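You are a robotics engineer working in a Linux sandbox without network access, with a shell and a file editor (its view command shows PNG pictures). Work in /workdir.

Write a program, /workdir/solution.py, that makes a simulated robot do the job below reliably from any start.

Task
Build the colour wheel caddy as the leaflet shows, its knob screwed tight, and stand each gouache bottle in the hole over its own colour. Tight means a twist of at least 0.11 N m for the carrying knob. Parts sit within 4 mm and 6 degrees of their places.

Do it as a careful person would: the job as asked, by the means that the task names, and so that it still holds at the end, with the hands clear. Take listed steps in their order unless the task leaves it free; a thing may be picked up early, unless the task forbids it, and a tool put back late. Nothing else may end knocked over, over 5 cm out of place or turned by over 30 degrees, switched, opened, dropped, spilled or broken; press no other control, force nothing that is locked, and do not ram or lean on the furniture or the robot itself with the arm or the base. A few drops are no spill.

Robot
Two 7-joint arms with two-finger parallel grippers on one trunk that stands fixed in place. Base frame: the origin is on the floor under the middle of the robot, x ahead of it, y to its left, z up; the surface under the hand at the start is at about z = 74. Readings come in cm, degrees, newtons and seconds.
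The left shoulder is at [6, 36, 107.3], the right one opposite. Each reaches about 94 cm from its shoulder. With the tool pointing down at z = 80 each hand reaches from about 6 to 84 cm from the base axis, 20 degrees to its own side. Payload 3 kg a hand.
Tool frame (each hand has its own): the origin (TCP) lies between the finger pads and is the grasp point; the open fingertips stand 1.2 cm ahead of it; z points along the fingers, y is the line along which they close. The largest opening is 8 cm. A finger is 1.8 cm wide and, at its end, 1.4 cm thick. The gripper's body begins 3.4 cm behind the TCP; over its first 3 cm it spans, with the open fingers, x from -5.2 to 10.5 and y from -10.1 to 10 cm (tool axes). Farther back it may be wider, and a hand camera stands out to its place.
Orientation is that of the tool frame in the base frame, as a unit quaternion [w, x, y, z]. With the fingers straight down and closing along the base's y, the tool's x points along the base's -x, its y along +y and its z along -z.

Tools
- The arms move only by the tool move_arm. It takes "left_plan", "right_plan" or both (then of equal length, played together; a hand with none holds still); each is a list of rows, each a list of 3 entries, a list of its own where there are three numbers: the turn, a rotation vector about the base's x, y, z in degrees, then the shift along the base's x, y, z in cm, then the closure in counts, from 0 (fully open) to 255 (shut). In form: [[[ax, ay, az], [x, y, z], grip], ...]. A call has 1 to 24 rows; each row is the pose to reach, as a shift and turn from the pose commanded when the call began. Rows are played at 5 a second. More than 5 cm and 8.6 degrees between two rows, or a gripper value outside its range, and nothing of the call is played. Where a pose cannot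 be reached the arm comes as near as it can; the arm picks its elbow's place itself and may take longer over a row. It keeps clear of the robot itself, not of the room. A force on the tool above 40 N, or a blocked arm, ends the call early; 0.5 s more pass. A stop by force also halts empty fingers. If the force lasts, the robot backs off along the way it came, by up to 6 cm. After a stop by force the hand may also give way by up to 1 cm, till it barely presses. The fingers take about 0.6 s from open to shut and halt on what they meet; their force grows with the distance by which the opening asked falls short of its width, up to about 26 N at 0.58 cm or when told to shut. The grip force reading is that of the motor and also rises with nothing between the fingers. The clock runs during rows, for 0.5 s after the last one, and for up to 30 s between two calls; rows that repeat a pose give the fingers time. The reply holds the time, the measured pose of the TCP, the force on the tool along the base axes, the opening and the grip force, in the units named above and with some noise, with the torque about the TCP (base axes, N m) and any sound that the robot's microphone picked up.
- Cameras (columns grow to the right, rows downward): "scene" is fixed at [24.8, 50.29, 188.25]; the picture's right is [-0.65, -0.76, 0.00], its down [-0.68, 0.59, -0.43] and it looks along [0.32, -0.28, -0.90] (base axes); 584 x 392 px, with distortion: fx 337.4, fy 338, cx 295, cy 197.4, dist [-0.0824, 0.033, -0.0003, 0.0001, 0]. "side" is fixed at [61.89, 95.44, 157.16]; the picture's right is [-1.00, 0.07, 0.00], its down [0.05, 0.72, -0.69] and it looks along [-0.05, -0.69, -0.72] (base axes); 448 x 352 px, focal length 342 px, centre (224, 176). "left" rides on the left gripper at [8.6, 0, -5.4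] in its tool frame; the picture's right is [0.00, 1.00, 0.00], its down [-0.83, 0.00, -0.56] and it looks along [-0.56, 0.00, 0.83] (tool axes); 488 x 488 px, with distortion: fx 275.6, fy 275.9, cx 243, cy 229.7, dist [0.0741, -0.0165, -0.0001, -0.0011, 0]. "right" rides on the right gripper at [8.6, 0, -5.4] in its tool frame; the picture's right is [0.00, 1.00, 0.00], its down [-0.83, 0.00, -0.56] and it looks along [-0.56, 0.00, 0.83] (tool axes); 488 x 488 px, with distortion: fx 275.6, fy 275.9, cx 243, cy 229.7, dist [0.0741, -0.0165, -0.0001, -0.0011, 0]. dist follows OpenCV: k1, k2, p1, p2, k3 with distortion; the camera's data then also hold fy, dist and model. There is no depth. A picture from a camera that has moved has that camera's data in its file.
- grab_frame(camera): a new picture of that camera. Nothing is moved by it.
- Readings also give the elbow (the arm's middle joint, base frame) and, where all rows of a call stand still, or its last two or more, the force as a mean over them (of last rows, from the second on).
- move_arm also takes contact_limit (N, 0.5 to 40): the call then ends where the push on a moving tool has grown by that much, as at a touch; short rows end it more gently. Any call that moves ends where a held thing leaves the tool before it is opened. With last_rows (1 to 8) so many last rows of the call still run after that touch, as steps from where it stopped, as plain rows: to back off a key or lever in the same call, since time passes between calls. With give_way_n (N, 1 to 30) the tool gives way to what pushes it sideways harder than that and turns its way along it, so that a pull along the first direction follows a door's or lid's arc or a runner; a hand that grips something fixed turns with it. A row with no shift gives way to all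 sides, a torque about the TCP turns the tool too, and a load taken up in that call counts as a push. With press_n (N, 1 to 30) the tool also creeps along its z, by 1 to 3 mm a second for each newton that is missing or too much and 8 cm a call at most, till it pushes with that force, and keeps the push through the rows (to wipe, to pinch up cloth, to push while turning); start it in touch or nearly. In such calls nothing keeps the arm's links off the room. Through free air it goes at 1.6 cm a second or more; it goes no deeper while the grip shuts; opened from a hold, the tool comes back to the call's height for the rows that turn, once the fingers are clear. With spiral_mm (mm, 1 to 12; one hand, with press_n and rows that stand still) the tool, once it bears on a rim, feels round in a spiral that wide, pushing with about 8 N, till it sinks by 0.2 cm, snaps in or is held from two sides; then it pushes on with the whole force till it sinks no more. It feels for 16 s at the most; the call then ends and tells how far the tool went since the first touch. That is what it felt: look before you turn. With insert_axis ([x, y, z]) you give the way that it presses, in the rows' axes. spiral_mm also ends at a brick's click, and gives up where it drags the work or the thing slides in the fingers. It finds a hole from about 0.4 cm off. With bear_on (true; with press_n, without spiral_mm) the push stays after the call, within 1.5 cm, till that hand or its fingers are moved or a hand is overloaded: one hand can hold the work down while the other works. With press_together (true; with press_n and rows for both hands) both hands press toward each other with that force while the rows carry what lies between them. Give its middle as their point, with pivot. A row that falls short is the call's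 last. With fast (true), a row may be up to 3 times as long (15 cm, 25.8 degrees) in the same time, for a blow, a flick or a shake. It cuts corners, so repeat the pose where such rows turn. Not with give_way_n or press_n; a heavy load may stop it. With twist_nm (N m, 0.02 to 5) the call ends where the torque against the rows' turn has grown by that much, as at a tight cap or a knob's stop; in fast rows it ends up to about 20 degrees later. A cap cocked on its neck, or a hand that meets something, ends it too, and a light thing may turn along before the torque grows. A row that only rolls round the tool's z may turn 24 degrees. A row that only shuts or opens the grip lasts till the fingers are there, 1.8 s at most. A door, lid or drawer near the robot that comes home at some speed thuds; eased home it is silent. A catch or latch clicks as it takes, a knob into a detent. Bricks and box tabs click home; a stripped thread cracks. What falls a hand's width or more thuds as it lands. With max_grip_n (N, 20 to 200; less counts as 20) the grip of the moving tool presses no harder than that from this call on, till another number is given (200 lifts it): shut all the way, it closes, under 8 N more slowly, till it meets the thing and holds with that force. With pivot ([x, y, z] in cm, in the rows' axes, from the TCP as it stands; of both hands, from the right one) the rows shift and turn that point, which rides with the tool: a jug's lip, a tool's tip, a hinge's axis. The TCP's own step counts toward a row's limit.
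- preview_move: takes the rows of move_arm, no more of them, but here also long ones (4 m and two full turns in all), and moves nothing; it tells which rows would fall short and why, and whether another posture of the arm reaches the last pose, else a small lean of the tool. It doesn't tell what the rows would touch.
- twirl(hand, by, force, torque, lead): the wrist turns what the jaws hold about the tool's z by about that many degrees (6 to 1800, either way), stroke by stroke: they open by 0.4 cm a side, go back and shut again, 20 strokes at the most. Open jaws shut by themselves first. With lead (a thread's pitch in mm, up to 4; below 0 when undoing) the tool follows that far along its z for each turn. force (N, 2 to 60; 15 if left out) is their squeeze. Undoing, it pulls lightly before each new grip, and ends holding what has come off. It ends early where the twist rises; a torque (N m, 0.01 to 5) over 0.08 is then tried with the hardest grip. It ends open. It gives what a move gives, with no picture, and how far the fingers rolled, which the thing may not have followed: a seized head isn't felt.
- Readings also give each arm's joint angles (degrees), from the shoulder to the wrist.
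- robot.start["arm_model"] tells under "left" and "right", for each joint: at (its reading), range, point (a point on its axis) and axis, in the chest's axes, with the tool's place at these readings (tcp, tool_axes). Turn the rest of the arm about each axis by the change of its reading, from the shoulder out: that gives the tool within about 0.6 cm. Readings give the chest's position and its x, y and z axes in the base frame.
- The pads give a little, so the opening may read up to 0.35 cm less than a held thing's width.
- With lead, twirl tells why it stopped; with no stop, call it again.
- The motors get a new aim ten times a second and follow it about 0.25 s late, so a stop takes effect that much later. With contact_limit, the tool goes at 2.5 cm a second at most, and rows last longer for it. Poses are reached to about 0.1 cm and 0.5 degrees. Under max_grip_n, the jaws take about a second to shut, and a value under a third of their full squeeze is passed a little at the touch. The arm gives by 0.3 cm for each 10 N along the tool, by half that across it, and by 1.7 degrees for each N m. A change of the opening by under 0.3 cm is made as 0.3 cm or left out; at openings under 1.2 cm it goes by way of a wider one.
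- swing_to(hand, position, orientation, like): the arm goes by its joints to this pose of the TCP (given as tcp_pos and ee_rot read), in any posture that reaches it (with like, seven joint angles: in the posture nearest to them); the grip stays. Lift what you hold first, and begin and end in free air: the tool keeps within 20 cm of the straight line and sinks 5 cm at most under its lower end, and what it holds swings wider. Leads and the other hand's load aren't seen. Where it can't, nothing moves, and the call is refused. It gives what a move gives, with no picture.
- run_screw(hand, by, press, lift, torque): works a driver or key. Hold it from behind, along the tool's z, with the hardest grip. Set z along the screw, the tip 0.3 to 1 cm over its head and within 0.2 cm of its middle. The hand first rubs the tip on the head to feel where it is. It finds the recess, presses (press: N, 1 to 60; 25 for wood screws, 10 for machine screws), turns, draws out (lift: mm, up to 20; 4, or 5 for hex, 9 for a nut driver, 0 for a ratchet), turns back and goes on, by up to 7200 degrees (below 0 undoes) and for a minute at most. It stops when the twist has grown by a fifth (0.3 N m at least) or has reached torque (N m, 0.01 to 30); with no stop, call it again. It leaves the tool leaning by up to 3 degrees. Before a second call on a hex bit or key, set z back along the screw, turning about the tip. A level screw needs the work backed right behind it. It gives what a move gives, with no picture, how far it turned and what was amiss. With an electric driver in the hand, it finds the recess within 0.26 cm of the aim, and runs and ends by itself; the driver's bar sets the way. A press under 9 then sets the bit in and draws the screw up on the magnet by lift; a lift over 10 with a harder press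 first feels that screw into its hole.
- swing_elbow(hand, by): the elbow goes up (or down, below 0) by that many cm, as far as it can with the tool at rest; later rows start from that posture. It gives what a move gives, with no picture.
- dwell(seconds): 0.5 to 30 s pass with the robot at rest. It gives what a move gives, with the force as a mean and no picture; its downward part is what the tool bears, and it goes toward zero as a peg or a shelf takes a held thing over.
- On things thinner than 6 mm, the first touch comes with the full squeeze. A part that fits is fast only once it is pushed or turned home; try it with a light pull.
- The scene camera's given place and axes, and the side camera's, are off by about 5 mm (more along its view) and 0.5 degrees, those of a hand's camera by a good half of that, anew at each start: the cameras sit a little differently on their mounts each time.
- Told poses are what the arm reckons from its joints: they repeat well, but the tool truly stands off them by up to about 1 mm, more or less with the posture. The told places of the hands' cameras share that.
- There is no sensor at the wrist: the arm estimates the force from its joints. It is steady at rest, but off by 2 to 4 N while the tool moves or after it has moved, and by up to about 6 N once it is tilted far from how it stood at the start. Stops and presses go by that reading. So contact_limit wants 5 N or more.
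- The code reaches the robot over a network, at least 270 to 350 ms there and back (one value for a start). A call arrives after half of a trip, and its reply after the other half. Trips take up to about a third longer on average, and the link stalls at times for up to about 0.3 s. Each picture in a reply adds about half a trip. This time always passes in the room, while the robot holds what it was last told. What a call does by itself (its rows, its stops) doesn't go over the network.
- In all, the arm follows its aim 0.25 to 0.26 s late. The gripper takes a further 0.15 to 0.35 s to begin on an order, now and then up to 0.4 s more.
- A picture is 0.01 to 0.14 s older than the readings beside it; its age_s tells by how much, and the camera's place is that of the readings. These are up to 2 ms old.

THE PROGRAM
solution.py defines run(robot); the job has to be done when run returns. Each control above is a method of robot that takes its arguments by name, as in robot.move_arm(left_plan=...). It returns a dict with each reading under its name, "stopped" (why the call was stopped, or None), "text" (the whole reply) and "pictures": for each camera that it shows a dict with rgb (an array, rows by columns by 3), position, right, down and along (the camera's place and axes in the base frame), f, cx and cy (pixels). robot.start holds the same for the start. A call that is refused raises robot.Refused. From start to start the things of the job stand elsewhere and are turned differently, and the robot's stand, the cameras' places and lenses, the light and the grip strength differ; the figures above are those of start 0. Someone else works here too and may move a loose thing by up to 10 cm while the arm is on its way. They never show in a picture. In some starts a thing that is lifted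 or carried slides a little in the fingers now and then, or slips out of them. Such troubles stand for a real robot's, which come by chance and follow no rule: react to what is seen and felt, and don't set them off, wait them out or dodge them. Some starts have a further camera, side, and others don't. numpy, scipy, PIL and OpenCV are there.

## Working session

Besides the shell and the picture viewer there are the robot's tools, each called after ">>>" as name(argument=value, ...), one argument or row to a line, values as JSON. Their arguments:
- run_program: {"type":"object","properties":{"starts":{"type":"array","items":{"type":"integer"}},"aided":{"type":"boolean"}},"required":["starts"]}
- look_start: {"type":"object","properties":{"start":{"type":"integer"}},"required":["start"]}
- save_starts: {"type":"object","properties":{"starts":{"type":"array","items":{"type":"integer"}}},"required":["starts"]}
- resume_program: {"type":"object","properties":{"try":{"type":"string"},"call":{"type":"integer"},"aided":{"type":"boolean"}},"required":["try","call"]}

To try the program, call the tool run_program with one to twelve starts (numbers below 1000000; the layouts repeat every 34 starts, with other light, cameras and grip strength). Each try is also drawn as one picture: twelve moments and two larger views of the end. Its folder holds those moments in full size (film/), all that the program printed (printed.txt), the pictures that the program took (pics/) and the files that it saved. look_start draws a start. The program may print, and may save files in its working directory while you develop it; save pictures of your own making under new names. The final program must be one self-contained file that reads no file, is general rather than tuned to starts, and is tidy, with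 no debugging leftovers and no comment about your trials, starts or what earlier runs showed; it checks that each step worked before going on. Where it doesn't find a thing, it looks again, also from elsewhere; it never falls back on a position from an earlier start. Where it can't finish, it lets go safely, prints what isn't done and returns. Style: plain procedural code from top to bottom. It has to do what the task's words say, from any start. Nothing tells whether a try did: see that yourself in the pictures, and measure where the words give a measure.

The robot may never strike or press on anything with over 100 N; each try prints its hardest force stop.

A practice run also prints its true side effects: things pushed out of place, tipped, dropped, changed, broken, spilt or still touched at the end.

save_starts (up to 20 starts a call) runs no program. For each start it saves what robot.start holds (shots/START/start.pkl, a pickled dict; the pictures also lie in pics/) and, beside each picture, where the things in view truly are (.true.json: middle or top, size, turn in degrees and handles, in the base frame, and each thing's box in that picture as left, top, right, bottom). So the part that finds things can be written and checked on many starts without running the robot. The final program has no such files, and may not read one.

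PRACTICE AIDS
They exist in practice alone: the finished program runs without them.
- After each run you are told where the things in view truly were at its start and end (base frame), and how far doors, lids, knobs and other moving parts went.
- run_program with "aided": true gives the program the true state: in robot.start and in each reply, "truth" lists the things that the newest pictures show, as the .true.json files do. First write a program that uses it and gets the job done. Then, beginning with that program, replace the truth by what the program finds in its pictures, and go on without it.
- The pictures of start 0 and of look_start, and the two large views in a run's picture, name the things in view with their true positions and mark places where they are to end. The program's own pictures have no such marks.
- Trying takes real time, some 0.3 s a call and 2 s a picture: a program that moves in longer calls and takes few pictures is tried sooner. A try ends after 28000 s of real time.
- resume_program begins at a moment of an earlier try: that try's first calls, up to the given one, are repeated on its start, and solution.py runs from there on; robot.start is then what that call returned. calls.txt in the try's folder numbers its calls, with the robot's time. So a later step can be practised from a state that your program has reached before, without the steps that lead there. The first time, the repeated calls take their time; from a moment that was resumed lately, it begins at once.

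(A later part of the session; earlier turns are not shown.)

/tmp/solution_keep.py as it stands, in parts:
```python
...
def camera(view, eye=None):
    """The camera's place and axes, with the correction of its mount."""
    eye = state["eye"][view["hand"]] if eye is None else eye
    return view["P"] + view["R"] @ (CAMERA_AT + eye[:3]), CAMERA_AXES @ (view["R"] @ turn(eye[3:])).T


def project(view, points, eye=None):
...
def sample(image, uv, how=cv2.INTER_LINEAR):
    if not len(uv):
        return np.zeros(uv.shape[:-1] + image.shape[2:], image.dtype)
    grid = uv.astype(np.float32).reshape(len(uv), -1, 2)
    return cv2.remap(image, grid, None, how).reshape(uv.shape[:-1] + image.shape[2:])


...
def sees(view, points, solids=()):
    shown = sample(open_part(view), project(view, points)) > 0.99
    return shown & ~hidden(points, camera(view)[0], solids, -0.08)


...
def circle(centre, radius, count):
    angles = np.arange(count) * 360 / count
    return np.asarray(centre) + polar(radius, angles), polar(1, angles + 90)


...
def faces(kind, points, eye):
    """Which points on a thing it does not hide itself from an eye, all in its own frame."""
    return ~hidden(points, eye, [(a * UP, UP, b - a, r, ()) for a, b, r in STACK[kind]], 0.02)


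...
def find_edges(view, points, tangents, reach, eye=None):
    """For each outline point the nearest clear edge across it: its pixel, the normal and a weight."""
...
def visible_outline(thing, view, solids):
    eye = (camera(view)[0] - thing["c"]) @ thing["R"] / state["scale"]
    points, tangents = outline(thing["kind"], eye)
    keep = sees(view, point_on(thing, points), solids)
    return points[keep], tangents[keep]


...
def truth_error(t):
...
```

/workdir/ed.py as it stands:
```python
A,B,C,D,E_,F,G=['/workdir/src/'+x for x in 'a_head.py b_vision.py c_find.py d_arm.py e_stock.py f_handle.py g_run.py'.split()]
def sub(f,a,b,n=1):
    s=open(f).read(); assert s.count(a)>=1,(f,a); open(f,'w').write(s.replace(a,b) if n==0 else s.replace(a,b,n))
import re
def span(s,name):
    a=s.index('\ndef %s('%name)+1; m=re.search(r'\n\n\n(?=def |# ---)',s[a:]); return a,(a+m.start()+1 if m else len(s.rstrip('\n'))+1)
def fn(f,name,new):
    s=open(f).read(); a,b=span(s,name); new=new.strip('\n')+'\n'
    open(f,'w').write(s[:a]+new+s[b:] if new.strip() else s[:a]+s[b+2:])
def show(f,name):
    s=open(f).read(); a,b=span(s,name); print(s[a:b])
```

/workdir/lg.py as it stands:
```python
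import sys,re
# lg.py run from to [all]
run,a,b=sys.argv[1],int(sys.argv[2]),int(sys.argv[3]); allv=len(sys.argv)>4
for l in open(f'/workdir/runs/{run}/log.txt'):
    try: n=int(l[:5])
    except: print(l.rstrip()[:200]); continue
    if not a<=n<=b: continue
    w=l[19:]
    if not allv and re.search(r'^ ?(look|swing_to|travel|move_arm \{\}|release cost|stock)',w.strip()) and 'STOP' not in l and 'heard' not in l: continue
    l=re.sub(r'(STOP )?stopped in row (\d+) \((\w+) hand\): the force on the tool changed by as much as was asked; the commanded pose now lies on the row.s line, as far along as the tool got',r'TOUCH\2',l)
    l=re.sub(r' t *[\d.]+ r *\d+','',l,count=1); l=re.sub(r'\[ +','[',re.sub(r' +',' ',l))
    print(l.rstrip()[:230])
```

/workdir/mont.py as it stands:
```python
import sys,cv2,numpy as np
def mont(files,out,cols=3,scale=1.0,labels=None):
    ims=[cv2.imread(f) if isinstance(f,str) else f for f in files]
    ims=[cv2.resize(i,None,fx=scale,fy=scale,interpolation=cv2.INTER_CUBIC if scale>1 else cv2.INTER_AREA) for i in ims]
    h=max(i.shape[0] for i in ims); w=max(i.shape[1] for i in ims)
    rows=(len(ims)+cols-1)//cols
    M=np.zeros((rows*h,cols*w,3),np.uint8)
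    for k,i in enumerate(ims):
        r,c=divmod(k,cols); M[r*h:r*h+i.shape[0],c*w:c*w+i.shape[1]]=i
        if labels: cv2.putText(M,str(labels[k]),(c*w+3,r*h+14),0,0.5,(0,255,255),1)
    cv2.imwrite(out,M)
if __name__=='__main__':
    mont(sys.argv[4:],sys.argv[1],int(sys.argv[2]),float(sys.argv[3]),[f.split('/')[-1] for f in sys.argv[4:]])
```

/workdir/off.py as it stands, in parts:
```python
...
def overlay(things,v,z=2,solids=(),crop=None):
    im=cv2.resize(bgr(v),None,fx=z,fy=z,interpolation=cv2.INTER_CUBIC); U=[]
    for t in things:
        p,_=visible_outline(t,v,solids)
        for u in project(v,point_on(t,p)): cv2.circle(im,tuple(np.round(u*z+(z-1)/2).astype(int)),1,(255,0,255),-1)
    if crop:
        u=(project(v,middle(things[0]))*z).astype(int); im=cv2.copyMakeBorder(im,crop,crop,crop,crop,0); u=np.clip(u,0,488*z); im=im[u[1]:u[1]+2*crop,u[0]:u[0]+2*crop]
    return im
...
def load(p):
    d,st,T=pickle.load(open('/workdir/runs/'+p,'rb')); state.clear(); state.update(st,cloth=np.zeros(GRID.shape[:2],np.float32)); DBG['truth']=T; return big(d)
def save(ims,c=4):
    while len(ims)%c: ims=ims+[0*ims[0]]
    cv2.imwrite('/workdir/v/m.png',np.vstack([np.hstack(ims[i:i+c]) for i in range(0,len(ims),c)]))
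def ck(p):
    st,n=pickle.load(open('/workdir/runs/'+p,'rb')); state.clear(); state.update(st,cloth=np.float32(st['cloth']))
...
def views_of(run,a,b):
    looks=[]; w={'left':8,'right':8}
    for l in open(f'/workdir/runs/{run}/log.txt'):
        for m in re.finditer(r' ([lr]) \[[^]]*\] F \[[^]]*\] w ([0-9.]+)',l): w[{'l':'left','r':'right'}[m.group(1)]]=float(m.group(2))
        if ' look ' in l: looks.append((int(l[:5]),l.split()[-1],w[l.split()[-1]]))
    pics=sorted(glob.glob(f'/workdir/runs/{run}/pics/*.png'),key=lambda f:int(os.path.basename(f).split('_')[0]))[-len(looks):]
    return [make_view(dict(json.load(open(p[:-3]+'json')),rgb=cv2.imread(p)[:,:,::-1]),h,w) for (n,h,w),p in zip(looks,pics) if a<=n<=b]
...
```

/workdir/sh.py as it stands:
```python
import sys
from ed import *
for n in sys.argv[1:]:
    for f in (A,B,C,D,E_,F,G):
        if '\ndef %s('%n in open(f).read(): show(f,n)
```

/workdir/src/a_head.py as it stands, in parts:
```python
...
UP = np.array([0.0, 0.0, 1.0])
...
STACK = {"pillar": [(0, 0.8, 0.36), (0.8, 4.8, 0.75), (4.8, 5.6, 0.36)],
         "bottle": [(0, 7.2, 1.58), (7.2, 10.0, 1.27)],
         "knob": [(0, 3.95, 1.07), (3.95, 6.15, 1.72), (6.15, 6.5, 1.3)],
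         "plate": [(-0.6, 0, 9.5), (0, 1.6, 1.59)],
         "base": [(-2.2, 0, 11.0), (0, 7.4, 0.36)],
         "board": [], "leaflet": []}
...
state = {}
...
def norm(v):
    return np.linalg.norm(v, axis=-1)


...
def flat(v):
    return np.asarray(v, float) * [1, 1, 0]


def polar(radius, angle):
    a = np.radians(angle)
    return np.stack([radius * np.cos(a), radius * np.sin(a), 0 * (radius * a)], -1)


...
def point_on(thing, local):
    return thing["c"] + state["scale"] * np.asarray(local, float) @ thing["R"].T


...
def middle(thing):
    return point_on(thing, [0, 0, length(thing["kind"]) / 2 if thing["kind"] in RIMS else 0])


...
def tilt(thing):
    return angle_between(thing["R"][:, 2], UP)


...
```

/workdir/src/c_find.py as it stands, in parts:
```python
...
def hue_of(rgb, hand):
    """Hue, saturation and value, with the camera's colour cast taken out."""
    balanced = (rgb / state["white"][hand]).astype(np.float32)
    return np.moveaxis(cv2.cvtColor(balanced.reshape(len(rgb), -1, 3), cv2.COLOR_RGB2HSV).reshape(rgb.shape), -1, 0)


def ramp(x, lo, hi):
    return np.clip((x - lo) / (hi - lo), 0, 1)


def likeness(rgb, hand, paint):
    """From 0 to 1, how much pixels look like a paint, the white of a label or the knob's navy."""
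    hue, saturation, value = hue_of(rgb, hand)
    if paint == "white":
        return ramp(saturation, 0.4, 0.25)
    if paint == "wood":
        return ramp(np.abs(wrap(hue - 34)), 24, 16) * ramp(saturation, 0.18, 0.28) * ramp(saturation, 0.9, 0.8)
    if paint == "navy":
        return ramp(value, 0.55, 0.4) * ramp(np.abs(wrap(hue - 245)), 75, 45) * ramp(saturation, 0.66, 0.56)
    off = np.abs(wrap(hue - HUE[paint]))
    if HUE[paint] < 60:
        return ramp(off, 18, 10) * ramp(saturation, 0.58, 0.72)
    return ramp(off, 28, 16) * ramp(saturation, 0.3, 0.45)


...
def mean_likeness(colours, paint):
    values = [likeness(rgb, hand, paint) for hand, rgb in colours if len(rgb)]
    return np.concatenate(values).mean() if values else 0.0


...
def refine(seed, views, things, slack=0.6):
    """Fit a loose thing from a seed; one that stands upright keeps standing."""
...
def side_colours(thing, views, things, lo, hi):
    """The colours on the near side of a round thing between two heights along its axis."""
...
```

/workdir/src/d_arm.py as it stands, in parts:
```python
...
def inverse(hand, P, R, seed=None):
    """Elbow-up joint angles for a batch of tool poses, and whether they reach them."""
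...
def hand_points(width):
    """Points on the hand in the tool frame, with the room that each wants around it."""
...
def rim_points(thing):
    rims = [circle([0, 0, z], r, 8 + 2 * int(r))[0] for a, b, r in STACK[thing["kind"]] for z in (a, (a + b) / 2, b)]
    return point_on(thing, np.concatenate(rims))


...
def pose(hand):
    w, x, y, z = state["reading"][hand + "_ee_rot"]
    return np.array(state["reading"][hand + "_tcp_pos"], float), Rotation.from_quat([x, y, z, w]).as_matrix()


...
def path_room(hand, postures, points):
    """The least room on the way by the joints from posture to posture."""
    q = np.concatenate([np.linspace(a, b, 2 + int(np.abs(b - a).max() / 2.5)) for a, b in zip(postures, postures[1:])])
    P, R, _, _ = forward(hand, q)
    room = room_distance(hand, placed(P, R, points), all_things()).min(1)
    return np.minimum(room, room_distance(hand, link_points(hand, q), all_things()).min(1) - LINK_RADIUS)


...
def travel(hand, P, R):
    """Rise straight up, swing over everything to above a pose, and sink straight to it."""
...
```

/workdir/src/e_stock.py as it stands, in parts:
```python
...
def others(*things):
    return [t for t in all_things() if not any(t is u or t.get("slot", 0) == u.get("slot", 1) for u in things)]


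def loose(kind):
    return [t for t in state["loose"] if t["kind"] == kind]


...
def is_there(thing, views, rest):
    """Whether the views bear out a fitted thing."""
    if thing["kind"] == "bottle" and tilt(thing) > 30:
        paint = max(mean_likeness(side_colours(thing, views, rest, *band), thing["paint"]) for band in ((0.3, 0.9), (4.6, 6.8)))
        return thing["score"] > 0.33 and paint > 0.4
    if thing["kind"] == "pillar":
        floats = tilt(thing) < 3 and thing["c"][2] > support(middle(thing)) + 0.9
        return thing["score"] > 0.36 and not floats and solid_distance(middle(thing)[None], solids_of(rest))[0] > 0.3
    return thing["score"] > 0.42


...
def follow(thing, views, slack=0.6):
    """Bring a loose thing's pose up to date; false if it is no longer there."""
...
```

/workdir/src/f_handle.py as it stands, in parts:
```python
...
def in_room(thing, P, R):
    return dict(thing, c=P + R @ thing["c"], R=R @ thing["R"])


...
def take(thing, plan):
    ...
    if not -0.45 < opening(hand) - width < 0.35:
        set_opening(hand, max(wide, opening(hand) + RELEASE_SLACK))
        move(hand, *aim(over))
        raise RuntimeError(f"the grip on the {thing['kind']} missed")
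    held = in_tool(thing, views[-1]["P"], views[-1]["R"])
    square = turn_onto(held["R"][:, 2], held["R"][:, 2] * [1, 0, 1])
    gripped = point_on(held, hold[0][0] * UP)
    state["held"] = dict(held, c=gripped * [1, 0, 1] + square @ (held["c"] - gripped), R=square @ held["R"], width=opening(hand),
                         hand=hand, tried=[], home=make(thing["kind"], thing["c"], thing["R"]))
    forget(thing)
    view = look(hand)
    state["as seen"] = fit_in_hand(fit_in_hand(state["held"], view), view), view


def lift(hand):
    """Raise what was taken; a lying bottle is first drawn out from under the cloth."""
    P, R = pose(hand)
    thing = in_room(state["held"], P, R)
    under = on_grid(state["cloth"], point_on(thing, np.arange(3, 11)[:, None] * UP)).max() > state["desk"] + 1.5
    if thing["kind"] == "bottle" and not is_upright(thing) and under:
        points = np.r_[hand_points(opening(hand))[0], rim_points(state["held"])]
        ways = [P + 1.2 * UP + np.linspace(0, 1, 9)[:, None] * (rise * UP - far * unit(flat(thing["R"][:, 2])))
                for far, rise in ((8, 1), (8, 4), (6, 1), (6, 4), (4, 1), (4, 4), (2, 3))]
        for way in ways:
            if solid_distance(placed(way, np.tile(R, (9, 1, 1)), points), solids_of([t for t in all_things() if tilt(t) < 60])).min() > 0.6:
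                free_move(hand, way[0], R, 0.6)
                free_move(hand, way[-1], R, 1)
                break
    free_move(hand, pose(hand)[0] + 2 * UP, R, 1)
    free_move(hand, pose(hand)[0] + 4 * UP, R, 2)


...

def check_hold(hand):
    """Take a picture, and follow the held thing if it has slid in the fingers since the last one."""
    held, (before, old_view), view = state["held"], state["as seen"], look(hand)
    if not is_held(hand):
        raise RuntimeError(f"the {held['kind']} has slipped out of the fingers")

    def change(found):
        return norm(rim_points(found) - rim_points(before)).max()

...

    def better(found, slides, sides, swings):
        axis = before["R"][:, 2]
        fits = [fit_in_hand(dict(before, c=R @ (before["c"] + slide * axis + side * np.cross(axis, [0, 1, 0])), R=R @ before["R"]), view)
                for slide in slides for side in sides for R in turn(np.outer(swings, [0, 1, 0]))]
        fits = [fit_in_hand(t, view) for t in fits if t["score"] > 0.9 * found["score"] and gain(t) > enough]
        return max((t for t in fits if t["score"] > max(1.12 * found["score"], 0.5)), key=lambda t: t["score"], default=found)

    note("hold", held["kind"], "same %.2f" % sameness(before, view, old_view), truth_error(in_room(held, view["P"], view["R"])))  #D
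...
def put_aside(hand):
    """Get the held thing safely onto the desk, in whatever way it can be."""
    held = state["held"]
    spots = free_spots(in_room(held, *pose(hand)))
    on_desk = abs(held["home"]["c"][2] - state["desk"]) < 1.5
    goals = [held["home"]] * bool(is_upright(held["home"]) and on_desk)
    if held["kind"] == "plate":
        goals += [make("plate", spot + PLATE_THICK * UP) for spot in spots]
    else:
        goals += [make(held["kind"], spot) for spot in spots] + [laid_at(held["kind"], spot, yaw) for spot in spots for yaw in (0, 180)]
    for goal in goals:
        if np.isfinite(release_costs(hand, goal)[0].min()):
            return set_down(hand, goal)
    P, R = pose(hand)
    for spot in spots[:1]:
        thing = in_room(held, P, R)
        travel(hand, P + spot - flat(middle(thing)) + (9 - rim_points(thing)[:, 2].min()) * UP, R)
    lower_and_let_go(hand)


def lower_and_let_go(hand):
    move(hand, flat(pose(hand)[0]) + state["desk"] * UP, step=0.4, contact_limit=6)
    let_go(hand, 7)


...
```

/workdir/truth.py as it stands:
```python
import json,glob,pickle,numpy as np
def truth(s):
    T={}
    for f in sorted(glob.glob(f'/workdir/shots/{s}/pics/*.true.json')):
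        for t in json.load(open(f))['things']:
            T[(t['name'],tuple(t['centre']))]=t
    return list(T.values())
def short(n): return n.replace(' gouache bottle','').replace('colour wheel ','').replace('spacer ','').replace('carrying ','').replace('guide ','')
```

```bash
cd /workdir && python3 - <<'EOF'
from off import *
ims=[]
for f in ('032_start96/d_hold_0720','026_start33/d_hold_0636','025_start8/d_hold_0461','028_start24/d_hold_0577'):
    view,held,before,found,old=load(f+'.pkl')
    for t,v in ((before,old),(found,view)):
        ims.append(overlay([in_room(t,v['P'],v['R'])],v,z=2)[420:976,340:640][::1,::1])
save(ims,4)
im=cv2.imread('v/m.png'); cv2.imwrite('v/m.png',cv2.resize(im,None,fx=.85,fy=.85,interpolation=cv2.INTER_AREA))
EOF
python3 sh.py visible_outline find_edges open_part outline faces
```

```text
def visible_outline(thing, view, solids):
    eye = (camera(view)[0] - thing["c"]) @ thing["R"] / state["scale"]
    points, tangents = outline(thing["kind"], eye)
    keep = sees(view, point_on(thing, points), solids)
    return points[keep], tangents[keep]

def find_edges(view, points, tangents, reach, eye=None):
    """For each outline point the nearest clear edge across it: its pixel, the normal and a weight."""
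    uv = project(view, points, eye)
    along = unit(project(view, points + 0.01 * tangents, eye) - uv)
    across = along[:, ::-1] * [-1, 1]
    steps = np.arange(-reach - 1.5, reach + 1.51, 0.5)
    grid = uv[:, None] + steps[:, None] * across[:, None]
    strip = sum(sample(view["image"], grid + k * along[:, None], cv2.INTER_CUBIC) for k in (-1.2, 0, 1.2)) / 3
    slope, steps = norm(strip[:, 2:] - strip[:, :-2]), steps[2:-2]
    mid = slope[:, 1:-1]
    peaks = mid * (mid >= slope[:, 2:]) * (mid > slope[:, :-2])
    best = (np.sqrt(peaks) * np.exp(-0.5 * (steps / (0.7 * reach)) ** 2)).argmax(1)
    rows = np.arange(len(points))
    a, b, c = slope[rows, best], slope[rows, best + 1], slope[rows, best + 2]
    offset = steps[best] + np.clip(0.25 * (a - c) / (a - 2 * b + c - 1e-9), -0.5, 0.5)
    weight = np.clip((peaks[rows, best] - 2) / 8, 0, 1)
    return uv + offset[:, None] * across, across, weight, offset

def open_part(view):
    """The part of a picture that the hand itself does not cover."""
    known = state["calibrated"][view["hand"]]
    if view.get("masked") != known:
        mask = np.zeros(view["image"].shape[:2], np.float32)
        mask[3:445, 3:-3] = 1
        grow, gap = (0.15 if known else 0.7), view["width"] / 2
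        for side in (-1, 1):
            corners = [(x * (wide + grow), side * y, z) for z, wide, thick in ((1.1 + grow, 0.9, 1.4), (-3.7, 1.1, 2.7))
                       for x in (-1, 1) for y in (gap - grow, gap + thick + grow)]
            hull = cv2.convexHull(project(view, view["P"] + np.array(corners) @ view["R"].T).astype(np.int32))
            cv2.fillConvexPoly(mask, hull, 0)
        view["mask"], view["masked"] = mask, known
    return view["mask"]

def outline(kind, eye):
    """Points and tangents of the edges that show from an eye, both in the thing's own frame."""
    if kind == "base":
        parts = octagon(BASE_APOTHEM, 0) + [circle([0, 0, 0], 4.365, 32)]
        parts += [line(polar(4.6, a), polar(11.2, a), 8) for a in np.arange(8) * 45 + 22.5]
        parts += [circle(c, 1.641, 12) for c in polar(BOTTLE_RING, np.arange(8) * 45)]
        parts += [circle(c, 0.404, 10) for c in polar(PIN_RING, np.arange(4) * 90 + 45)]
    elif kind == "plate":
        parts = octagon(PLATE_APOTHEM, 0) + [circle([0, 0, BOSS], 1.59, 20), circle([0, 0, BOSS], 0.433, 10)]
        parts += [circle(c, PLATE_HOLE, 16) for c in polar(BOTTLE_RING, np.arange(8) * 45)]
        parts += [circle(c, 0.46, 10) for c in polar(PIN_RING, np.arange(4) * 90 + 45)]
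    elif kind == "board":
        corners = np.array([[1, 1, 0], [-1, 1, 0], [-1, -1, 0], [1, -1, 0], [1, 1, 0]]) * [*BOARD_HALF, 0]
        parts = [line(a, b, int(norm(b - a))) for a, b in zip(corners, corners[1:])]
    elif kind == "leaflet":
        corners = np.array([[0, 1, 1], [0, 1, 0], [0, -1, 0], [0, -1, 1]]) * [0, LEAFLET_HALF, LEAFLET_TALL]
        parts = [line(a, b, 40) for a, b in zip(corners / state["scale"], corners[1:] / state["scale"])]
    else:
        parts = [circle([0, 0, z], r, int(8 + 10 * r)) for z, r in RIMS[kind]]
        away = norm(flat(eye))
        for a, b, r in STACK[kind]:
            if away > r:
                spread = np.degrees(np.arccos(r / away))
                for side in polar(r, heading(eye) + np.array([-spread, spread])):
                    parts.append(line(side + (a + 0.15) * UP, side + (b - 0.15) * UP, int(1 + 2.5 * (b - a))))
    points, tangents = (np.concatenate(p) for p in zip(*parts))
    keep = faces(kind, points, eye)
    return points[keep], tangents[keep]

def faces(kind, points, eye):
    """Which points on a thing it does not hide itself from an eye, all in its own frame."""
    return ~hidden(points, eye, [(a * UP, UP, b - a, r, ()) for a, b, r in STACK[kind]], 0.02)
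```

View /workdir/v/m.png

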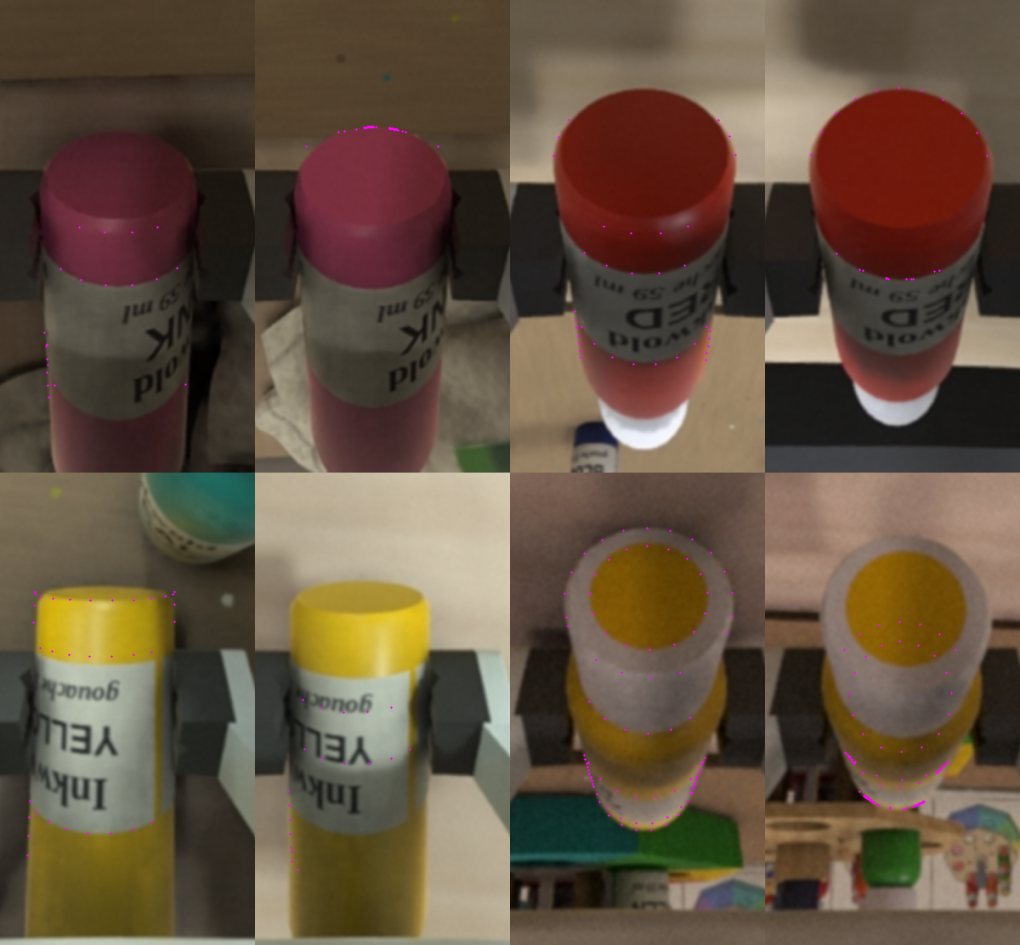

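```bash
cd /workdir && cat > t27.py <<'EOF'
from off import *
def skin(thing, view):
    kind=thing['kind']; thing=in_room(thing,view['P'],view['R'])
    rings=[(z,r) for a,b,r in STACK[kind][kind=='plate':] for z in np.arange(a+.1,b,.2)]+[(z,k*r) for a,b,r in STACK[kind][kind=='plate':] for z in (a,b) for k in (.3,.5,.7,.85)]
    local=np.concatenate([polar(r,np.arange(24)*15.)+z*UP for z,r in rings])
    pts=point_on(thing,local); eye=(camera(view)[0]-thing['c'])@thing['R']/state['scale']
    return np.log(10+sample(view['image'],project(view,pts))), faces(kind,local,eye)&sees(view,pts)
def agree(before,found,old,view,sig=.2):
    (a,sa),(b,sb)=skin(before,old),skin(found,view)
    d=(b-a)[sa&sb]
    if not len(d): return 0
    return np.exp(-(norm(d-np.median(d,axis=0))/sig)**2).sum()/sa.sum()
def cells(t,v):
    v=dict(v,P=np.zeros(3),R=np.eye(3)); p,tg=visible_outline(t,v,())
    uv,n,w,off=find_edges(v,point_on(t,p),tg@t['R'].T,2)
    u=project(v,point_on(t,p)); dens=np.exp(-(norm(u[:,None]-u)/8)**2).sum(1)
    return (w*np.exp(-off**2)/dens).sum(),(1/dens).sum()
if __name__=='__main__':
  for f in sorted(glob.glob('runs/0[23]*/d_hold*.pkl')):
    d=load(f[5:])
    if len(d)!=5: continue
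    view,held,before,found,old=d
    spin=found['R']@before['R'].T
    new=dict(held,c=found["c"] + spin @ (held["c"] - before["c"]), R=spin @ held["R"])
    e0,e1=truth_error(in_room(held,view['P'],view['R'])),truth_error(in_room(new,view['P'],view['R']))
    n=lambda e: norm(np.array([float(x) for x in e.split('e[')[1].split(']')[0].split()])) if e else -1
    print(f[5:16],f[-8:-4],held['kind'][:4],'err %.2f -> %.2f'%(n(e0),n(e1)),'FALSE' if n(e1)>1 else '     ',' '.join('%.2f/%.2f'%(agree(before,before,old,view,s),agree(before,found,old,view,s)) for s in (.2,.5)),'cells %.0f/%.0f %.0f/%.0f'%(*cells(before,old),*cells(found,view)))
EOF
python3 t27.py
```

```text
025_start1/ 0223 plat err 0.39 -> 0.12       0.59/0.85 0.81/0.96 cells 100/109 100/116
025_start1/ 0325 knob err 0.92 -> 0.25       0.30/0.44 0.54/0.74 cells 11/25 15/25
025_start10 0151 pill err 0.05 -> 2.38 FALSE 0.77/0.12 0.94/0.24 cells 6/12 2/4
025_start10 0155 pill err 2.38 -> 4.41 FALSE 0.53/0.21 0.67/0.39 cells 2/4 3/4
025_start26 0232 plat err 0.55 -> 0.05       0.24/0.20 0.58/0.56 cells 125/136 130/142
025_start26 0916 bott err 0.60 -> 0.16       0.49/0.63 0.76/0.88 cells 23/35 24/34
025_start4/ 0629 bott err 0.27 -> 0.18       0.75/0.42 0.90/0.75 cells 21/44 25/46
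025_start8/ 0461 bott err 0.61 -> 1.08 FALSE 0.18/0.01 0.42/0.08 cells 13/22 11/14
025_start9/ 0103 pill err 0.21 -> 0.17       0.05/0.07 0.20/0.21 cells 4/8 6/9
025_start9/ 0338 pill err 0.18 -> 0.03       0.26/0.51 0.56/0.80 cells 12/18 12/17
026_start12 0736 bott err 0.25 -> 0.34       0.30/0.35 0.59/0.67 cells 24/41 25/41
026_start33 0609 bott err 0.24 -> 0.21       0.19/0.25 0.55/0.66 cells 13/24 15/24
026_start33 0636 bott err 0.10 -> 1.83 FALSE 0.33/0.15 0.66/0.30 cells 13/23 11/15
026_start8/ 0183 pill err 1.10 -> 0.19       0.06/0.63 0.31/0.85 cells 8/10 8/10
026_start8/ 0352 knob err 0.23 -> 2.07 FALSE 0.50/0.30 0.72/0.37 cells 3/17 7/11
026_start8/ 0396 knob err 0.36 -> 0.58       0.38/0.42 0.49/0.64 cells 5/17 9/17
026_start9/ 0328 bott err 2.02 -> 0.09       0.16/0.42 0.35/0.80 cells 22/39 24/36
026_start9/ 0358 knob err 0.18 -> 0.37       0.22/0.19 0.54/0.42 cells 3/18 10/17
027_start21 0580 bott err 0.31 -> 0.02       0.11/0.15 0.35/0.34 cells 28/46 28/43
027_start21 0730 bott err 2.07 -> 0.15       0.08/0.48 0.27/0.73 cells 25/41 30/45
027_start21 0807 bott err 0.26 -> 0.07       0.18/0.09 0.48/0.32 cells 20/49 31/47
027_start21 0865 bott err 1.63 -> 0.17       0.22/0.65 0.51/0.89 cells 23/35 24/32
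028_start24 0222 plat err 0.55 -> 0.05       0.34/0.46 0.67/0.78 cells 115/138 132/145
028_start24 0547 bott err 0.30 -> 0.13       0.16/0.12 0.49/0.46 cells 28/52 35/52
028_start24 0577 bott err 0.05 -> 2.11 FALSE 0.26/0.05 0.53/0.23 cells 31/46 7/26
028_start32 0097 pill err 0.13 -> 0.10       0.34/0.60 0.55/0.84 cells 14/18 14/18
028_start32 0227 plat err 0.26 -> 0.11       0.48/0.61 0.73/0.86 cells 118/136 122/140
032_start50 0316 knob err 0.21 -> 0.46       0.29/0.32 0.60/0.63 cells 3/16 11/18
032_start50 0385 knob err 0.07 -> 0.35       0.37/0.28 0.56/0.50 cells 2/17 8/16
032_start50 0594 bott err 0.39 -> 0.46       0.34/0.36 0.66/0.66 cells 24/39 21/39
032_start65 0196 pill err 0.15 -> 0.10       0.24/0.25 0.64/0.65 cells 8/11 8/11
032_start96 0164 pill err 0.16 -> 0.15       0.39/0.44 0.78/0.79 cells 7/9 7/10
032_start96 0720 bott err 0.54 -> 3.54 FALSE 0.22/0.02 0.65/0.15 cells 8/14 3/5
```

```bash
cd /workdir && cat > e.py <<'EOF'
from ed import *
sub(F,'''def check_hold(hand):''','''def skin(thing, view):
    """The colours of points all over a thing in the hand, and which of them show."""
    stack, thing = STACK[thing["kind"]][thing["kind"] == "plate":], in_room(thing, view["P"], view["R"])
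    rings = [(z, r) for a, b, r in stack for z in np.arange(a + 0.1, b, 0.2)]
    rings += [(z, share * r) for a, b, r in stack for z in (a, b) for share in (0.3, 0.5, 0.7, 0.85)]
    local = np.concatenate([circle([0, 0, z], r, 24)[0] for z, r in rings])
    points, eye = point_on(thing, local), (camera(view)[0] - thing["c"]) @ thing["R"] / state["scale"]
    return np.log(10 + sample(view["image"], project(view, points))), faces(thing["kind"], local, eye) & sees(view, points)


def skin_match(old, new):
    """At about how many points two skins show the same colour."""
    change = (new[0] - old[0])[new[1] & old[1]]
    return np.exp(-4 * norm(change - np.median(change, axis=0)) ** 2).sum() if len(change) else 0.0


def check_hold(hand):''')
sub(F,'''        return max((t for t in fits if t["score"] > max(1.12 * found["score"], 0.5)), key=lambda t: t["score"], default=found)
''','''        fits = [t for t in fits if t["score"] > max(1.12 * found["score"], 0.5) and match(t) > 0.8 * match(found)]
        return max(fits, key=lambda t: t["score"] * match(t), default=found)
''')
sub(F,'''    def better(found,''','''    def match(found):
        return skin_match(skin(before, old_view), skin(found, view))

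    def better(found,''')
sub(F,'''    P, R = pose(hand)
    for spot in spots[:1]:
        thing = in_room(held, P, R)
        travel(hand, P + spot - flat(middle(thing)) + (9 - rim_points(thing)[:, 2].min()) * UP, R)
    lower_and_let_go(hand)''','''    P, R = pose(hand)
    for spot in spots[:held["asides"] < 4]:
        thing = in_room(held, P, R)
        travel(hand, P + spot - flat(middle(thing)) + (9 - rim_points(thing)[:, 2].min()) * UP, R)
    lower_and_let_go(hand)''')
sub(F,'''    """Get the held thing safely onto the desk, in whatever way it can be."""
    held = state["held"]
''','''    """Get the held thing safely onto the desk, in a plainer way each time that fails."""
    held = state["held"]
    held["asides"] += 1
''')
sub(F,'''    for goal in goals:
        if np.isfinite(release_costs''','''    for goal in goals[held["asides"] - 1:] * (held["asides"] < 3):
        if np.isfinite(release_costs''')
sub(F,'''hand=hand, tried=[], home=''','''hand=hand, tried=[], asides=0, home=''')
EOF
python3 e.py; cat > t28.py <<'EOF'
from off import *
import off
for f in sorted(glob.glob('runs/0[23]*/d_hold*.pkl')):
    d=load(f[5:])
    if len(d)!=5: continue
    view,held,before,found,old=d
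    state['held']=held; state['as seen']=before,old; off.look=lambda h:view; off.is_held=lambda h:True
    spin=found['R']@before['R'].T
    new=dict(held,c=found["c"] + spin @ (held["c"] - before["c"]), R=spin @ held["R"])
    t0=time.time(); check_hold(held['hand'])
    def n(t):
        e=truth_error(in_room(t,view['P'],view['R'])); return norm(np.array([float(x) for x in e.split('e[')[1].split(']')[0].split()])) if e else -1
    if abs(n(new)-n(state['held']))>0.02 or n(new)>0.5: print(f[5:16],f[-8:-4],held['kind'][:4],'err %.2f -> old %.2f new %.2f'%(n(held),n(new),n(state['held'])),'%.0fs'%(time.time()-t0))
EOF
python3 t28.py; python3 lg.py 032_start38 560 720 | grep -v 'seated?\|plate \[\|base \[' | cut -c1-180 | grep 'PLAN\|MISHAP\|red\|purple' | head -50
```

```text
025_start10 0151 pill err 0.05 -> old 2.38 new 0.05 0s
025_start10 0155 pill err 2.38 -> old 4.41 new 0.07 1s
025_start26 0916 bott err 0.60 -> old 0.16 new 0.07 2s
025_start4/ 0629 bott err 0.27 -> old 0.18 new 0.27 0s
025_start8/ 0461 bott err 0.61 -> old 1.08 new 0.61 2s
025_start9/ 0103 pill err 0.21 -> old 0.17 new 0.21 0s
026_start33 0636 bott err 0.10 -> old 1.83 new 0.13 2s
026_start8/ 0352 knob err 0.23 -> old 2.07 new 0.12 2s
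026_start8/ 0396 knob err 0.36 -> old 0.58 new 0.58 2s
028_start24 0577 bott err 0.05 -> old 2.11 new 0.09 2s
032_start96 0720 bott err 0.54 -> old 3.54 new 0.54 2s
 567 follow bottle red [45.93 0.25 75.55] moved [-0.01 0. 0.09] tilt 89.0 score 0.68 TRUE[red e[0.03 -0.05 0.05] tilt 89.0/90]
 567 PLAN bottle red [45.93 0.25 75.46] tilt 90 right ((5.9, 68, 0.48, 2.0), (180)) cost 7.4 None [42. 0. 73.98] 0.0
 570 follow bottle red [45.87 0.22 75.51] moved [-0.05 -0.03 0.05] tilt 90.2 score 0.65 TRUE[red e[-0.03 -0.08 0.01] tilt 90.2/90]
 572 follow bottle red [46.08 -0.6 75.89] moved [0.2 -0.83 0.43] tilt 91.0 score 0.18 TRUE[red e[0.18 -0.9 0.39] tilt 91.0/90]
 572 MISHAP the bottle is not where it was at call 572
 588 follow bottle red [45.94 0.24 75.5 ] moved [0.07 0.01 0.04] tilt 89.8 score 0.73 TRUE[red e[0.04 -0.06 0. ] tilt 89.8/90]
 588 PLAN bottle red [45.94 0.24 75.46] tilt 90 right ((5.9, 68, 0.48, 2.0), (180)) cost 11.3 None [42. 0. 73.98] 0.0
 591 follow bottle red [45.88 0.25 75.49] moved [-0.06 0.01 0.03] tilt 90.1 score 0.66 TRUE[red e[-0.02 -0.05 -0.01] tilt 90.1/90]
 593 follow bottle red [46.08 -0.53 75.83] moved [0.2 -0.78 0.37] tilt 91.4 score 0.18 TRUE[red e[0.18 -0.83 0.33] tilt 91.4/90]
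 593 MISHAP the bottle is not where it was at call 593
 609 follow bottle red [45.98 0.24 75.53] moved [0.1 -0. 0.07] tilt 89.1 score 0.72 TRUE[red e[0.08 -0.06 0.03] tilt 89.1/90]
 609 PLAN bottle red [45.98 0.24 75.46] tilt 90 right ((5.9, -90, 0.48, 2.0), (0)) cost 12.9 None [37.29 0. 75.46] 90.0
 612 follow bottle red [45.79 0.25 75.75] moved [-0.2 0.01 0.29] tilt 91.7 score 0.77 TRUE[red e[-0.11 -0.05 0.25] tilt 91.7/90]
 614 follow bottle red [45.81 0.26 75.68] moved [0.03 0.01 -0.07] tilt 91.2 score 0.69 TRUE[red e[-0.09 -0.04 0.18] tilt 91.2/90]
 616 at grip [0.02 0.01 0.17] 0.61 TRUE[red e[-0.06 -0.03 0.14] tilt 91.0/90] tcp err [-0.07 -0. 0.02]
 621 hold bottle same 0.97 TRUE[red e[-0.03 -0.1 -0.02] tilt 90.0/90]
 625 hold bottle same 0.99 TRUE[red e[-0.03 -0.06 -0.02] tilt 89.9/90]
 627 hold bottle same 0.99 TRUE[red e[-0.13 -0.06 -0.03] tilt 90.0/90]
 634 follow bottle red [41.93 0. 75.75] moved [-0.07 0. 0.29] tilt 91.6 score 0.72 TRUE[red e[-0.17 -0.1 0.25] tilt 91.6/90]
 642 follow bottle red [42.15 0. 75.5 ] moved [0.22 0. -0.25] tilt 88.9 score 0.67 TRUE[red e[0.05 -0.1 -0. ] tilt 88.9/90]
 642 PLAN bottle red [42.15 0. 75.46] tilt 90 left ((5.9, 75, 0.48, 2.0), (180)) cost 6.4 None [40. 8. 73.98] 0.0
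 647 follow bottle red [42.16 0.04 75.54] moved [0.01 0.04 0.08] tilt 90.2 score 0.66 TRUE[red e[0.06 -0.06 0.04] tilt 90.2/90]
 649 follow bottle red [42.18 -0.92 75.42] moved [0.02 -0.96 -0.04] tilt 89.8 score 0.21 TRUE[red e[0.08 -1.02 -0.08] tilt 89.8/90]
 649 MISHAP the bottle is not where it was at call 649
 665 follow bottle red [42.17 0.03 75.47] moved [0.01 -0.01 0.01] tilt 89.3 score 0.73 TRUE[red e[0.07 -0.07 -0.03] tilt 89.3/90]
 665 PLAN bottle red [42.17 0.03 75.46] tilt 90 left ((8.8, 75, 0.48, 2.0), (180)) cost 6.8 None [40. 8. 73.98] 0.0
 668 follow bottle red [42.14 0.02 75.52] moved [-0.03 -0.01 0.06] tilt 90.1 score 0.72 TRUE[red e[0.04 -0.08 0.02] tilt 90.1/90]
 670 follow bottle red [42.13 -0.92 75.5 ] moved [-0.01 -0.94 0.04] tilt 87.5 score 0.22 TRUE[red e[0.03 -1.02 -0. ] tilt 87.5/90]
 670 MISHAP the bottle is not where it was at call 670
 686 follow bottle red [42.17 0.03 75.48] moved [0.03 0.01 0.01] tilt 89.3 score 0.72 TRUE[red e[0.07 -0.07 -0.02] tilt 89.3/90]
 686 PLAN bottle red [42.17 0.03 75.46] tilt 90 left ((8.8, -52, 0.48, 2.0), (0)) cost 7.0 None [46. 0. 73.98] 0.0
 689 follow bottle red [42.23 0.08 75.31] moved [0.07 0.05 -0.15] tilt 87.6 score 0.73 TRUE[red e[0.13 -0.02 -0.19] tilt 87.6/90]
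 691 follow bottle red [42.19 0.07 75.38] moved [-0.04 -0.01 -0.08] tilt 87.1 score 0.67 TRUE[red e[0.09 -0.03 -0.12] tilt 87.1/90]
 693 at grip [0.01 0.01 -0.05] 0.63 TRUE[red e[0.1 -0.03 -0.08] tilt 88.6/90] tcp err [-0.05 0.07 0.01]
 698 hold bottle same 0.99 TRUE[red e[0.13 -0.07 -0.12] tilt 90.0/90]
 702 hold bottle same 0.96 TRUE[red e[-0.11 0.17 0.16] tilt 0.3/1]
 704 hold bottle same 0.99 TRUE[red e[-0.03 0.08 0.12] tilt 0.3/0]
 711 follow bottle red [46.09 -0.17 78.77] moved [0.09 -0.17 0.09] tilt 0.0 score 0.66 TRUE[red e[-0.01 0.03 0.07] tilt 0.0/0]
 711 PLAN bottle red [46.09 -0.17 78.77] tilt 0 left ((9.0, 0, 0, 1.8), (270)) cost 2.2 red [75.76 0.39 75.89] 0.0
 715 follow bottle red [46.13 -0.21 78.68] moved [0.04 -0.03 -0.09] tilt 0.0 score 0.79 TRUE[red e[0.03 -0.01 -0.02] tilt 0.0/0]
 717 follow bottle red [46.13 -0.19 78.76] moved [-0. 0.01 0.09] tilt 0.0 score 0.75 TRUE[red e[0.03 0.01 0.06] tilt 0.0/0]
 719 at grip [0. 0.01 0.05] 0.70 TRUE[red e[0.03 0.01 0.11] tilt 0.0/0] tcp err [-0.01 0.01 -0.03]
```

```bash
cd /workdir && python3 - <<'EOF'
from off import *
print(sorted(glob.glob('runs/032_start38/c_05*')))
d=load(sorted(glob.glob('runs/032_start38/d_inspect_0567*'))[0][5:]); 
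t=[b for b in loose('bottle') if b['paint']=='red'][0]; follow(t,d[0])
V=views_of('032_start38',570,572); print(len(V),t['hue'],state['white'],state['tints'])
r=refine(t,V,others(t),.4); print(r['score'],middle(r),is_there(r,V,others(t)))
for v in V+d[0]:
  for band in ((0.3, 0.9), (4.6, 6.8)):
    c=side_colours(r,[v],others(t),*band)
    print(band,'%.2f'%mean_likeness(c,'red'),[np.median(hue_of(rgb,h),axis=1) for h,rgb in c if len(rgb)])
save([overlay([r],v,1) for v in V],2)
EOF
```

```text
['runs/032_start38/c_0524.pkl', 'runs/032_start38/c_0559.pkl', 'runs/032_start38/c_0572.pkl', 'runs/032_start38/c_0588.pkl', 'runs/032_start38/c_0593.pkl']
2 -4.584772881311022 {'left': array([219.58, 198.67, 185.29], dtype=float32), 'right': array([223.67, 215.08, 202.53], dtype=float32)} {'teal': np.float64(-6.357370420500075), 'green': np.float64(-6.665789721085105)}
0.5831322773642034 [45.91  0.26 75.61] False
(0.3, 0.9) 0.10 [array([354.19,   0.53,   0.83], dtype=float32)]
(4.6, 6.8) 0.63 [array([354.2 ,   0.69,   0.55], dtype=float32)]
(0.3, 0.9) 0.00 [array([14.66,  0.35,  0.93], dtype=float32)]
(4.6, 6.8) 0.04 [array([353.52,   0.54,   0.55], dtype=float32)]
(0.3, 0.9) 0.86 [array([354.86,   0.76,   0.77], dtype=float32)]
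(4.6, 6.8) 0.83 [array([355.14,   0.76,   0.73], dtype=float32)]
(0.3, 0.9) 0.88 [array([355.07,   0.74,   0.72], dtype=float32)]
(4.6, 6.8) 0.61 [array([354.28,   0.72,   0.75], dtype=float32)]
(0.3, 0.9) 0.78 [array([354.86,   0.74,   0.77], dtype=float32)]
(4.6, 6.8) 0.73 [array([354.59,   0.75,   0.79], dtype=float32)]
```

View /workdir/v/m.png

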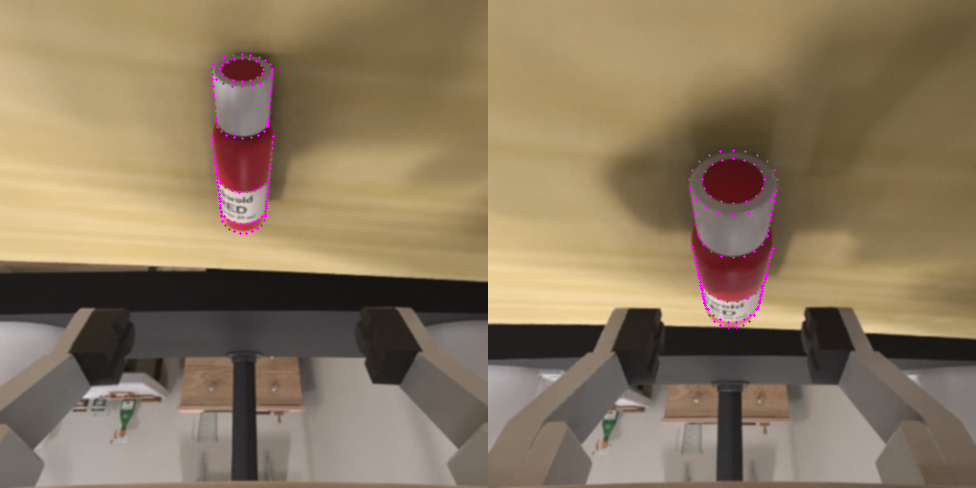

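```bash
cd /workdir && cat > e.py <<'EOF'
from ed import *
sub(C,'''ramp(saturation, 0.58, 0.72)''','''ramp(saturation + 0.1 * (paint == "red"), 0.58, 0.72)''')
sub(E_,'''return thing["score"] > 0.33 and paint > 0.4''','''return thing["score"] > 0.33 and paint > (0.12 if thing["score"] > 0.52 else 0.4)''')
EOF
python3 e.py; python3 lg.py 032_start38 388 393 | cut -c1-180;  python3 lg.py 032_start34 89 90 all | cut -c1-220; python3 lg.py 032_start34 104 112 all | cut -c1-220 | grep 'PLAN\|travel'; python3 lg.py 032_start50 325 350 | cut -c1-200 | grep -v 'plate \[\|base \['
```

```text
 389 CHECKPOINT ['knob']
 389 PLAN bottle yellow [76.57 -27.06 79.32] tilt 0 right ((9.0, 20, 0, 1.8), (330)) cost 1.5 yellow [70.02 7.14 75.86] 0.0
 392 follow bottle yellow [76.62 -27.04 79.28] moved [0.05 0.01 -0.05] tilt 0.0 score 0.84 TRUE[yellow e[0.02 -0.04 -0.02] tilt 0.0/0]
 392 follow bottle blue [75.45 -18.13 79.17] moved [0.08 0.06 -0.16] tilt 0.0 score 0.73 TRUE[blue e[0.05 -0.03 -0.13] tilt 0.0/0]
 392 follow bottle pink [71.79 -26.04 79.22] moved [0.04 0.02 -0.1 ] tilt 0.0 score 0.92 TRUE[pink e[-0.01 -0.04 -0.08] tilt 0.0/0]
 392 follow bottle teal [66.65 -17.69 79.41] moved [0.11 0.08 -0.06] tilt 0.0 score 0.68 TRUE[teal e[0.05 -0.09 0.11] tilt 0.0/0]
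 392 follow bottle green [67.15 -34.96 79.24] moved [0.04 -0.01 -0.1 ] tilt 0.0 score 0.72 TRUE[green e[0.05 -0.06 -0.06] tilt 0.0/0]
 392 follow bottle orange [82.87 -16. 79.34] moved [0.06 0.06 -0.03] tilt 0.0 score 0.74 TRUE[orange e[-0.03 -0. 0.04] tilt 0.0/0]
 392 follow bottle red [73.22 -44.39 75.85] moved [-2.59 0.13 -0.19] tilt 85.2 score 0.34 TRUE[red e[-2.68 0.01 -0.15] tilt 85.2/84]
 392 MISHAP a bottle nearby may have moved at call 392
 392 CHECKPOINT ['knob']
 89 look left
 89 follow pillar None [44.09 26.72 74.67] moved [-0.1 0.45 0.43] tilt 90.7 score 0.60 TRUE[spacer e[-0.01 0.02 -0.13] tilt 90.7/90]
 89 PLAN pillar None [44.09 26.72 74.76] tilt 90 left ((4.6, -44, (0.8678562346026104), 2.0), (0)) cost 9.8 pillar 4 [63.65 24.95 76.01] 0.0
 89 MISHAP no clear way for the left hand at call 89
 89 CHECKPOINT []
 89 travel left [52.61 21.8 101.51] level 13.5 detour 0 room 2.8 q [18. -0. -0. 125. -3. 67. -191.]
 90 swing_to {'hand': 'left'} l [52.6, 21.81, 101.47] F [0.0, -1.3, 0.7] w 8.0
 325 follow knob None [45.8 10.28 76.12] moved [-0.2 0.28 -0.05] tilt 0.0 score 0.59 TRUE[carrying e[0. 0.08 -0.08] tilt 0.0/0]
 325 CHECKPOINT ['plate']
 333 follow knob None [45.82 10.22 76.53] moved [0.02 -0.06 0.41] tilt 0.0 score 0.45 TRUE[carrying e[0.02 0.02 0.33] tilt 0.0/0]
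 333 PLAN knob None [45.82 10.22 76.53] tilt 0 left ((5.2, 0, 0, 1.8), (285)) cost 0.0 knob [71.12 -4.66 81.57] 0.0
 335 follow knob None [45.92 10.25 76.33] moved [0.1 0.03 -0.19] tilt 0.0 score 0.54 TRUE[carrying e[0.12 0.05 0.13] tilt 0.0/0]
 337 follow knob None [45.94 10.22 76.24] moved [0.02 -0.03 -0.09] tilt 0.0 score 0.48 TRUE[carrying e[0.14 0.02 0.04] tilt 0.0/0]
 338 move_arm {'contact_limit': 9} l [45.96, 10.21, 78.04] F [-0.5, 1.8, 1.0] w 5.0
 339 at grip [-0.01 -0.06 -0.11] 0.48 TRUE[carrying e[0.13 -0.04 -0.07] tilt 0.0/0] tcp err [0.02 -0.01 -0.03]
 343 move_arm {} l [45.89, 10.18, 84.08] F [0.4, 1.6, 0.4] w 2.36 STOP stopped in row 2 (left hand): the held thing left the tool; the commanded pose is now the measured one
 343 MISHAP the left hand was stopped in row 2 (left hand): the held thing left the tool; the commanded pose is now the measured one at call 343
 343 CHECKPOINT ['plate']
 347 MISHAP the knob has slipped out of the fingers at call 347
 347 CHECKPOINT ['plate']
```

```bash
cd /workdir && grep PLAN runs/032_start34/log.txt | head -7 | cut -c1-170; python3 - <<'EOF'
from off import *
import off
ck('032_start34/c_0089.pkl'); t=[p for p in loose('pillar') if tilt(p)>30][0]
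d,R=t['tried'][0]; P=middle(t)+d+8.5*UP; hand='left'
here, axes = pose(hand); points = hand_points(8)[0]
hang = [-(points @ r[2]).min() for r in (axes, R)]
now=np.array([state["reading"][hand + "_joint angles"]]); print(now,P,R[:,2])
for level in (13.5,17.5,22,27):
    places = [p + UP * max(0, state["desk"] + level + h - p[2]) for p, h in zip((here, P), hang)]
    q,re=inverse(hand,np.array(places),np.array([axes,R])); print(level,re,q.round(),path_room(hand,q,points).round(1)[::6],path_room(hand,q,points)[-1])
print(inverse(hand,P[None],R[None]),inverse(hand,P[None]-8.5*UP,R[None]))
EOF
```

```text
  89 t 178.1 r 292 PLAN pillar None [44.09 26.72 74.76] tilt 90 left ((4.6, -44, (0.8678562346026104), 2.0), (0)) cost 9.8 pillar 4 [63.65 24.95 76.01] 0.0
 103 t 220.3 r 336 PLAN pillar None [44.06 26.74 74.76] tilt 90 left ((4.6, 75, (0.7463564071865698), 2.0), (180)) cost 11.9 None [40.   10.   74.01] 0.0
 129 t 269.5 r 388 PLAN pillar None [40.06  9.89 76.71] tilt 0 left ((4.5, 30, 0, 1.8), (315)) cost 1.1 pillar 3 [65.05 20.4  76.01] 0.0
 160 t 313.6 r 439 PLAN pillar None [32.6  33.72 76.81] tilt 0 left ((4.2, 42, 0, 1.8), (0)) cost 1.6 pillar 4 [63.63 24.98 76.02] 0.0
 190 t 357.7 r 496 PLAN pillar None [35.8  54.76 76.83] tilt 0 left ((4.5, -30, 0, 1.8), (210)) cost 1.3 pillar 1 [59.05 23.56 76.  ] 0.0
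 220 t 404.0 r 547 PLAN pillar None [41.07 44.22 76.74] tilt 0 left ((4.5, 30, 0, 1.8), (15)) cost 1.4 pillar 2 [60.48 18.99 76.01] 0.0
 257 t 463.2 r 613 PLAN plate None [66.25 54.3  75.23] tilt 0 left ((1.25, 0, 0, 1.6), (270)) cost 0.9 plate [62.04 21.96 81.41] 0.0
[[ 10.7  -8.1   2.7 156.5   0.4  31.7  73.2]] [42.31 26.48 84.13] [ 0.71  0.09 -0.69]
13.5 [ True  True] [[  13.   -8.   -0.  156.   -0.   32.   74.]
 [  15.   -9.    0.  163. -137.   23.  -25.]] [ 2.8  2.4  1.1  0.1 -1.1 -2.2 -2.9 -2.9 -2.4 -1.5] -1.3503444550533716
17.5 [ True  True] [[  13.  -11.   -0.  156.   -0.   35.   74.]
 [  12.  -18.    0.  164. -127.   18.  -37.]] [ 2.8  2.7  1.4 -0.6 -2.3 -3.6 -4.4 -4.7 -4.3] -3.992299346902315
22 [ True  True] [[  13.  -17.   -0.  154.   -0.   44.   74.]
 [   9.  -27.    0.  167. -111.   12.  -57.]] [ 2.8  2.8  2.   0.  -1.9 -3.4 -4.5 -4.8 -5. ] -4.974178317831357
27 [ True False] [[ 13. -23.  -0. 150.  -0.  53.  74.]
 [  7. -38.   0. 170. -81.  11. -88.]] [ 2.8  2.8  2.8  2.8  1.4  0.  -1.2 -2.1 -3.3 -4.6 -5.8] -6.749761261280869
(array([[  17.39,    1.27,    0.  ,  161.09, -143.61,   30.71,  -14.48]]), array([ True])) (array([[  20.57,   20.26,   -0.12,  156.  , -150.21,   42.7 ,   -2.53]]), array([ True]))
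```

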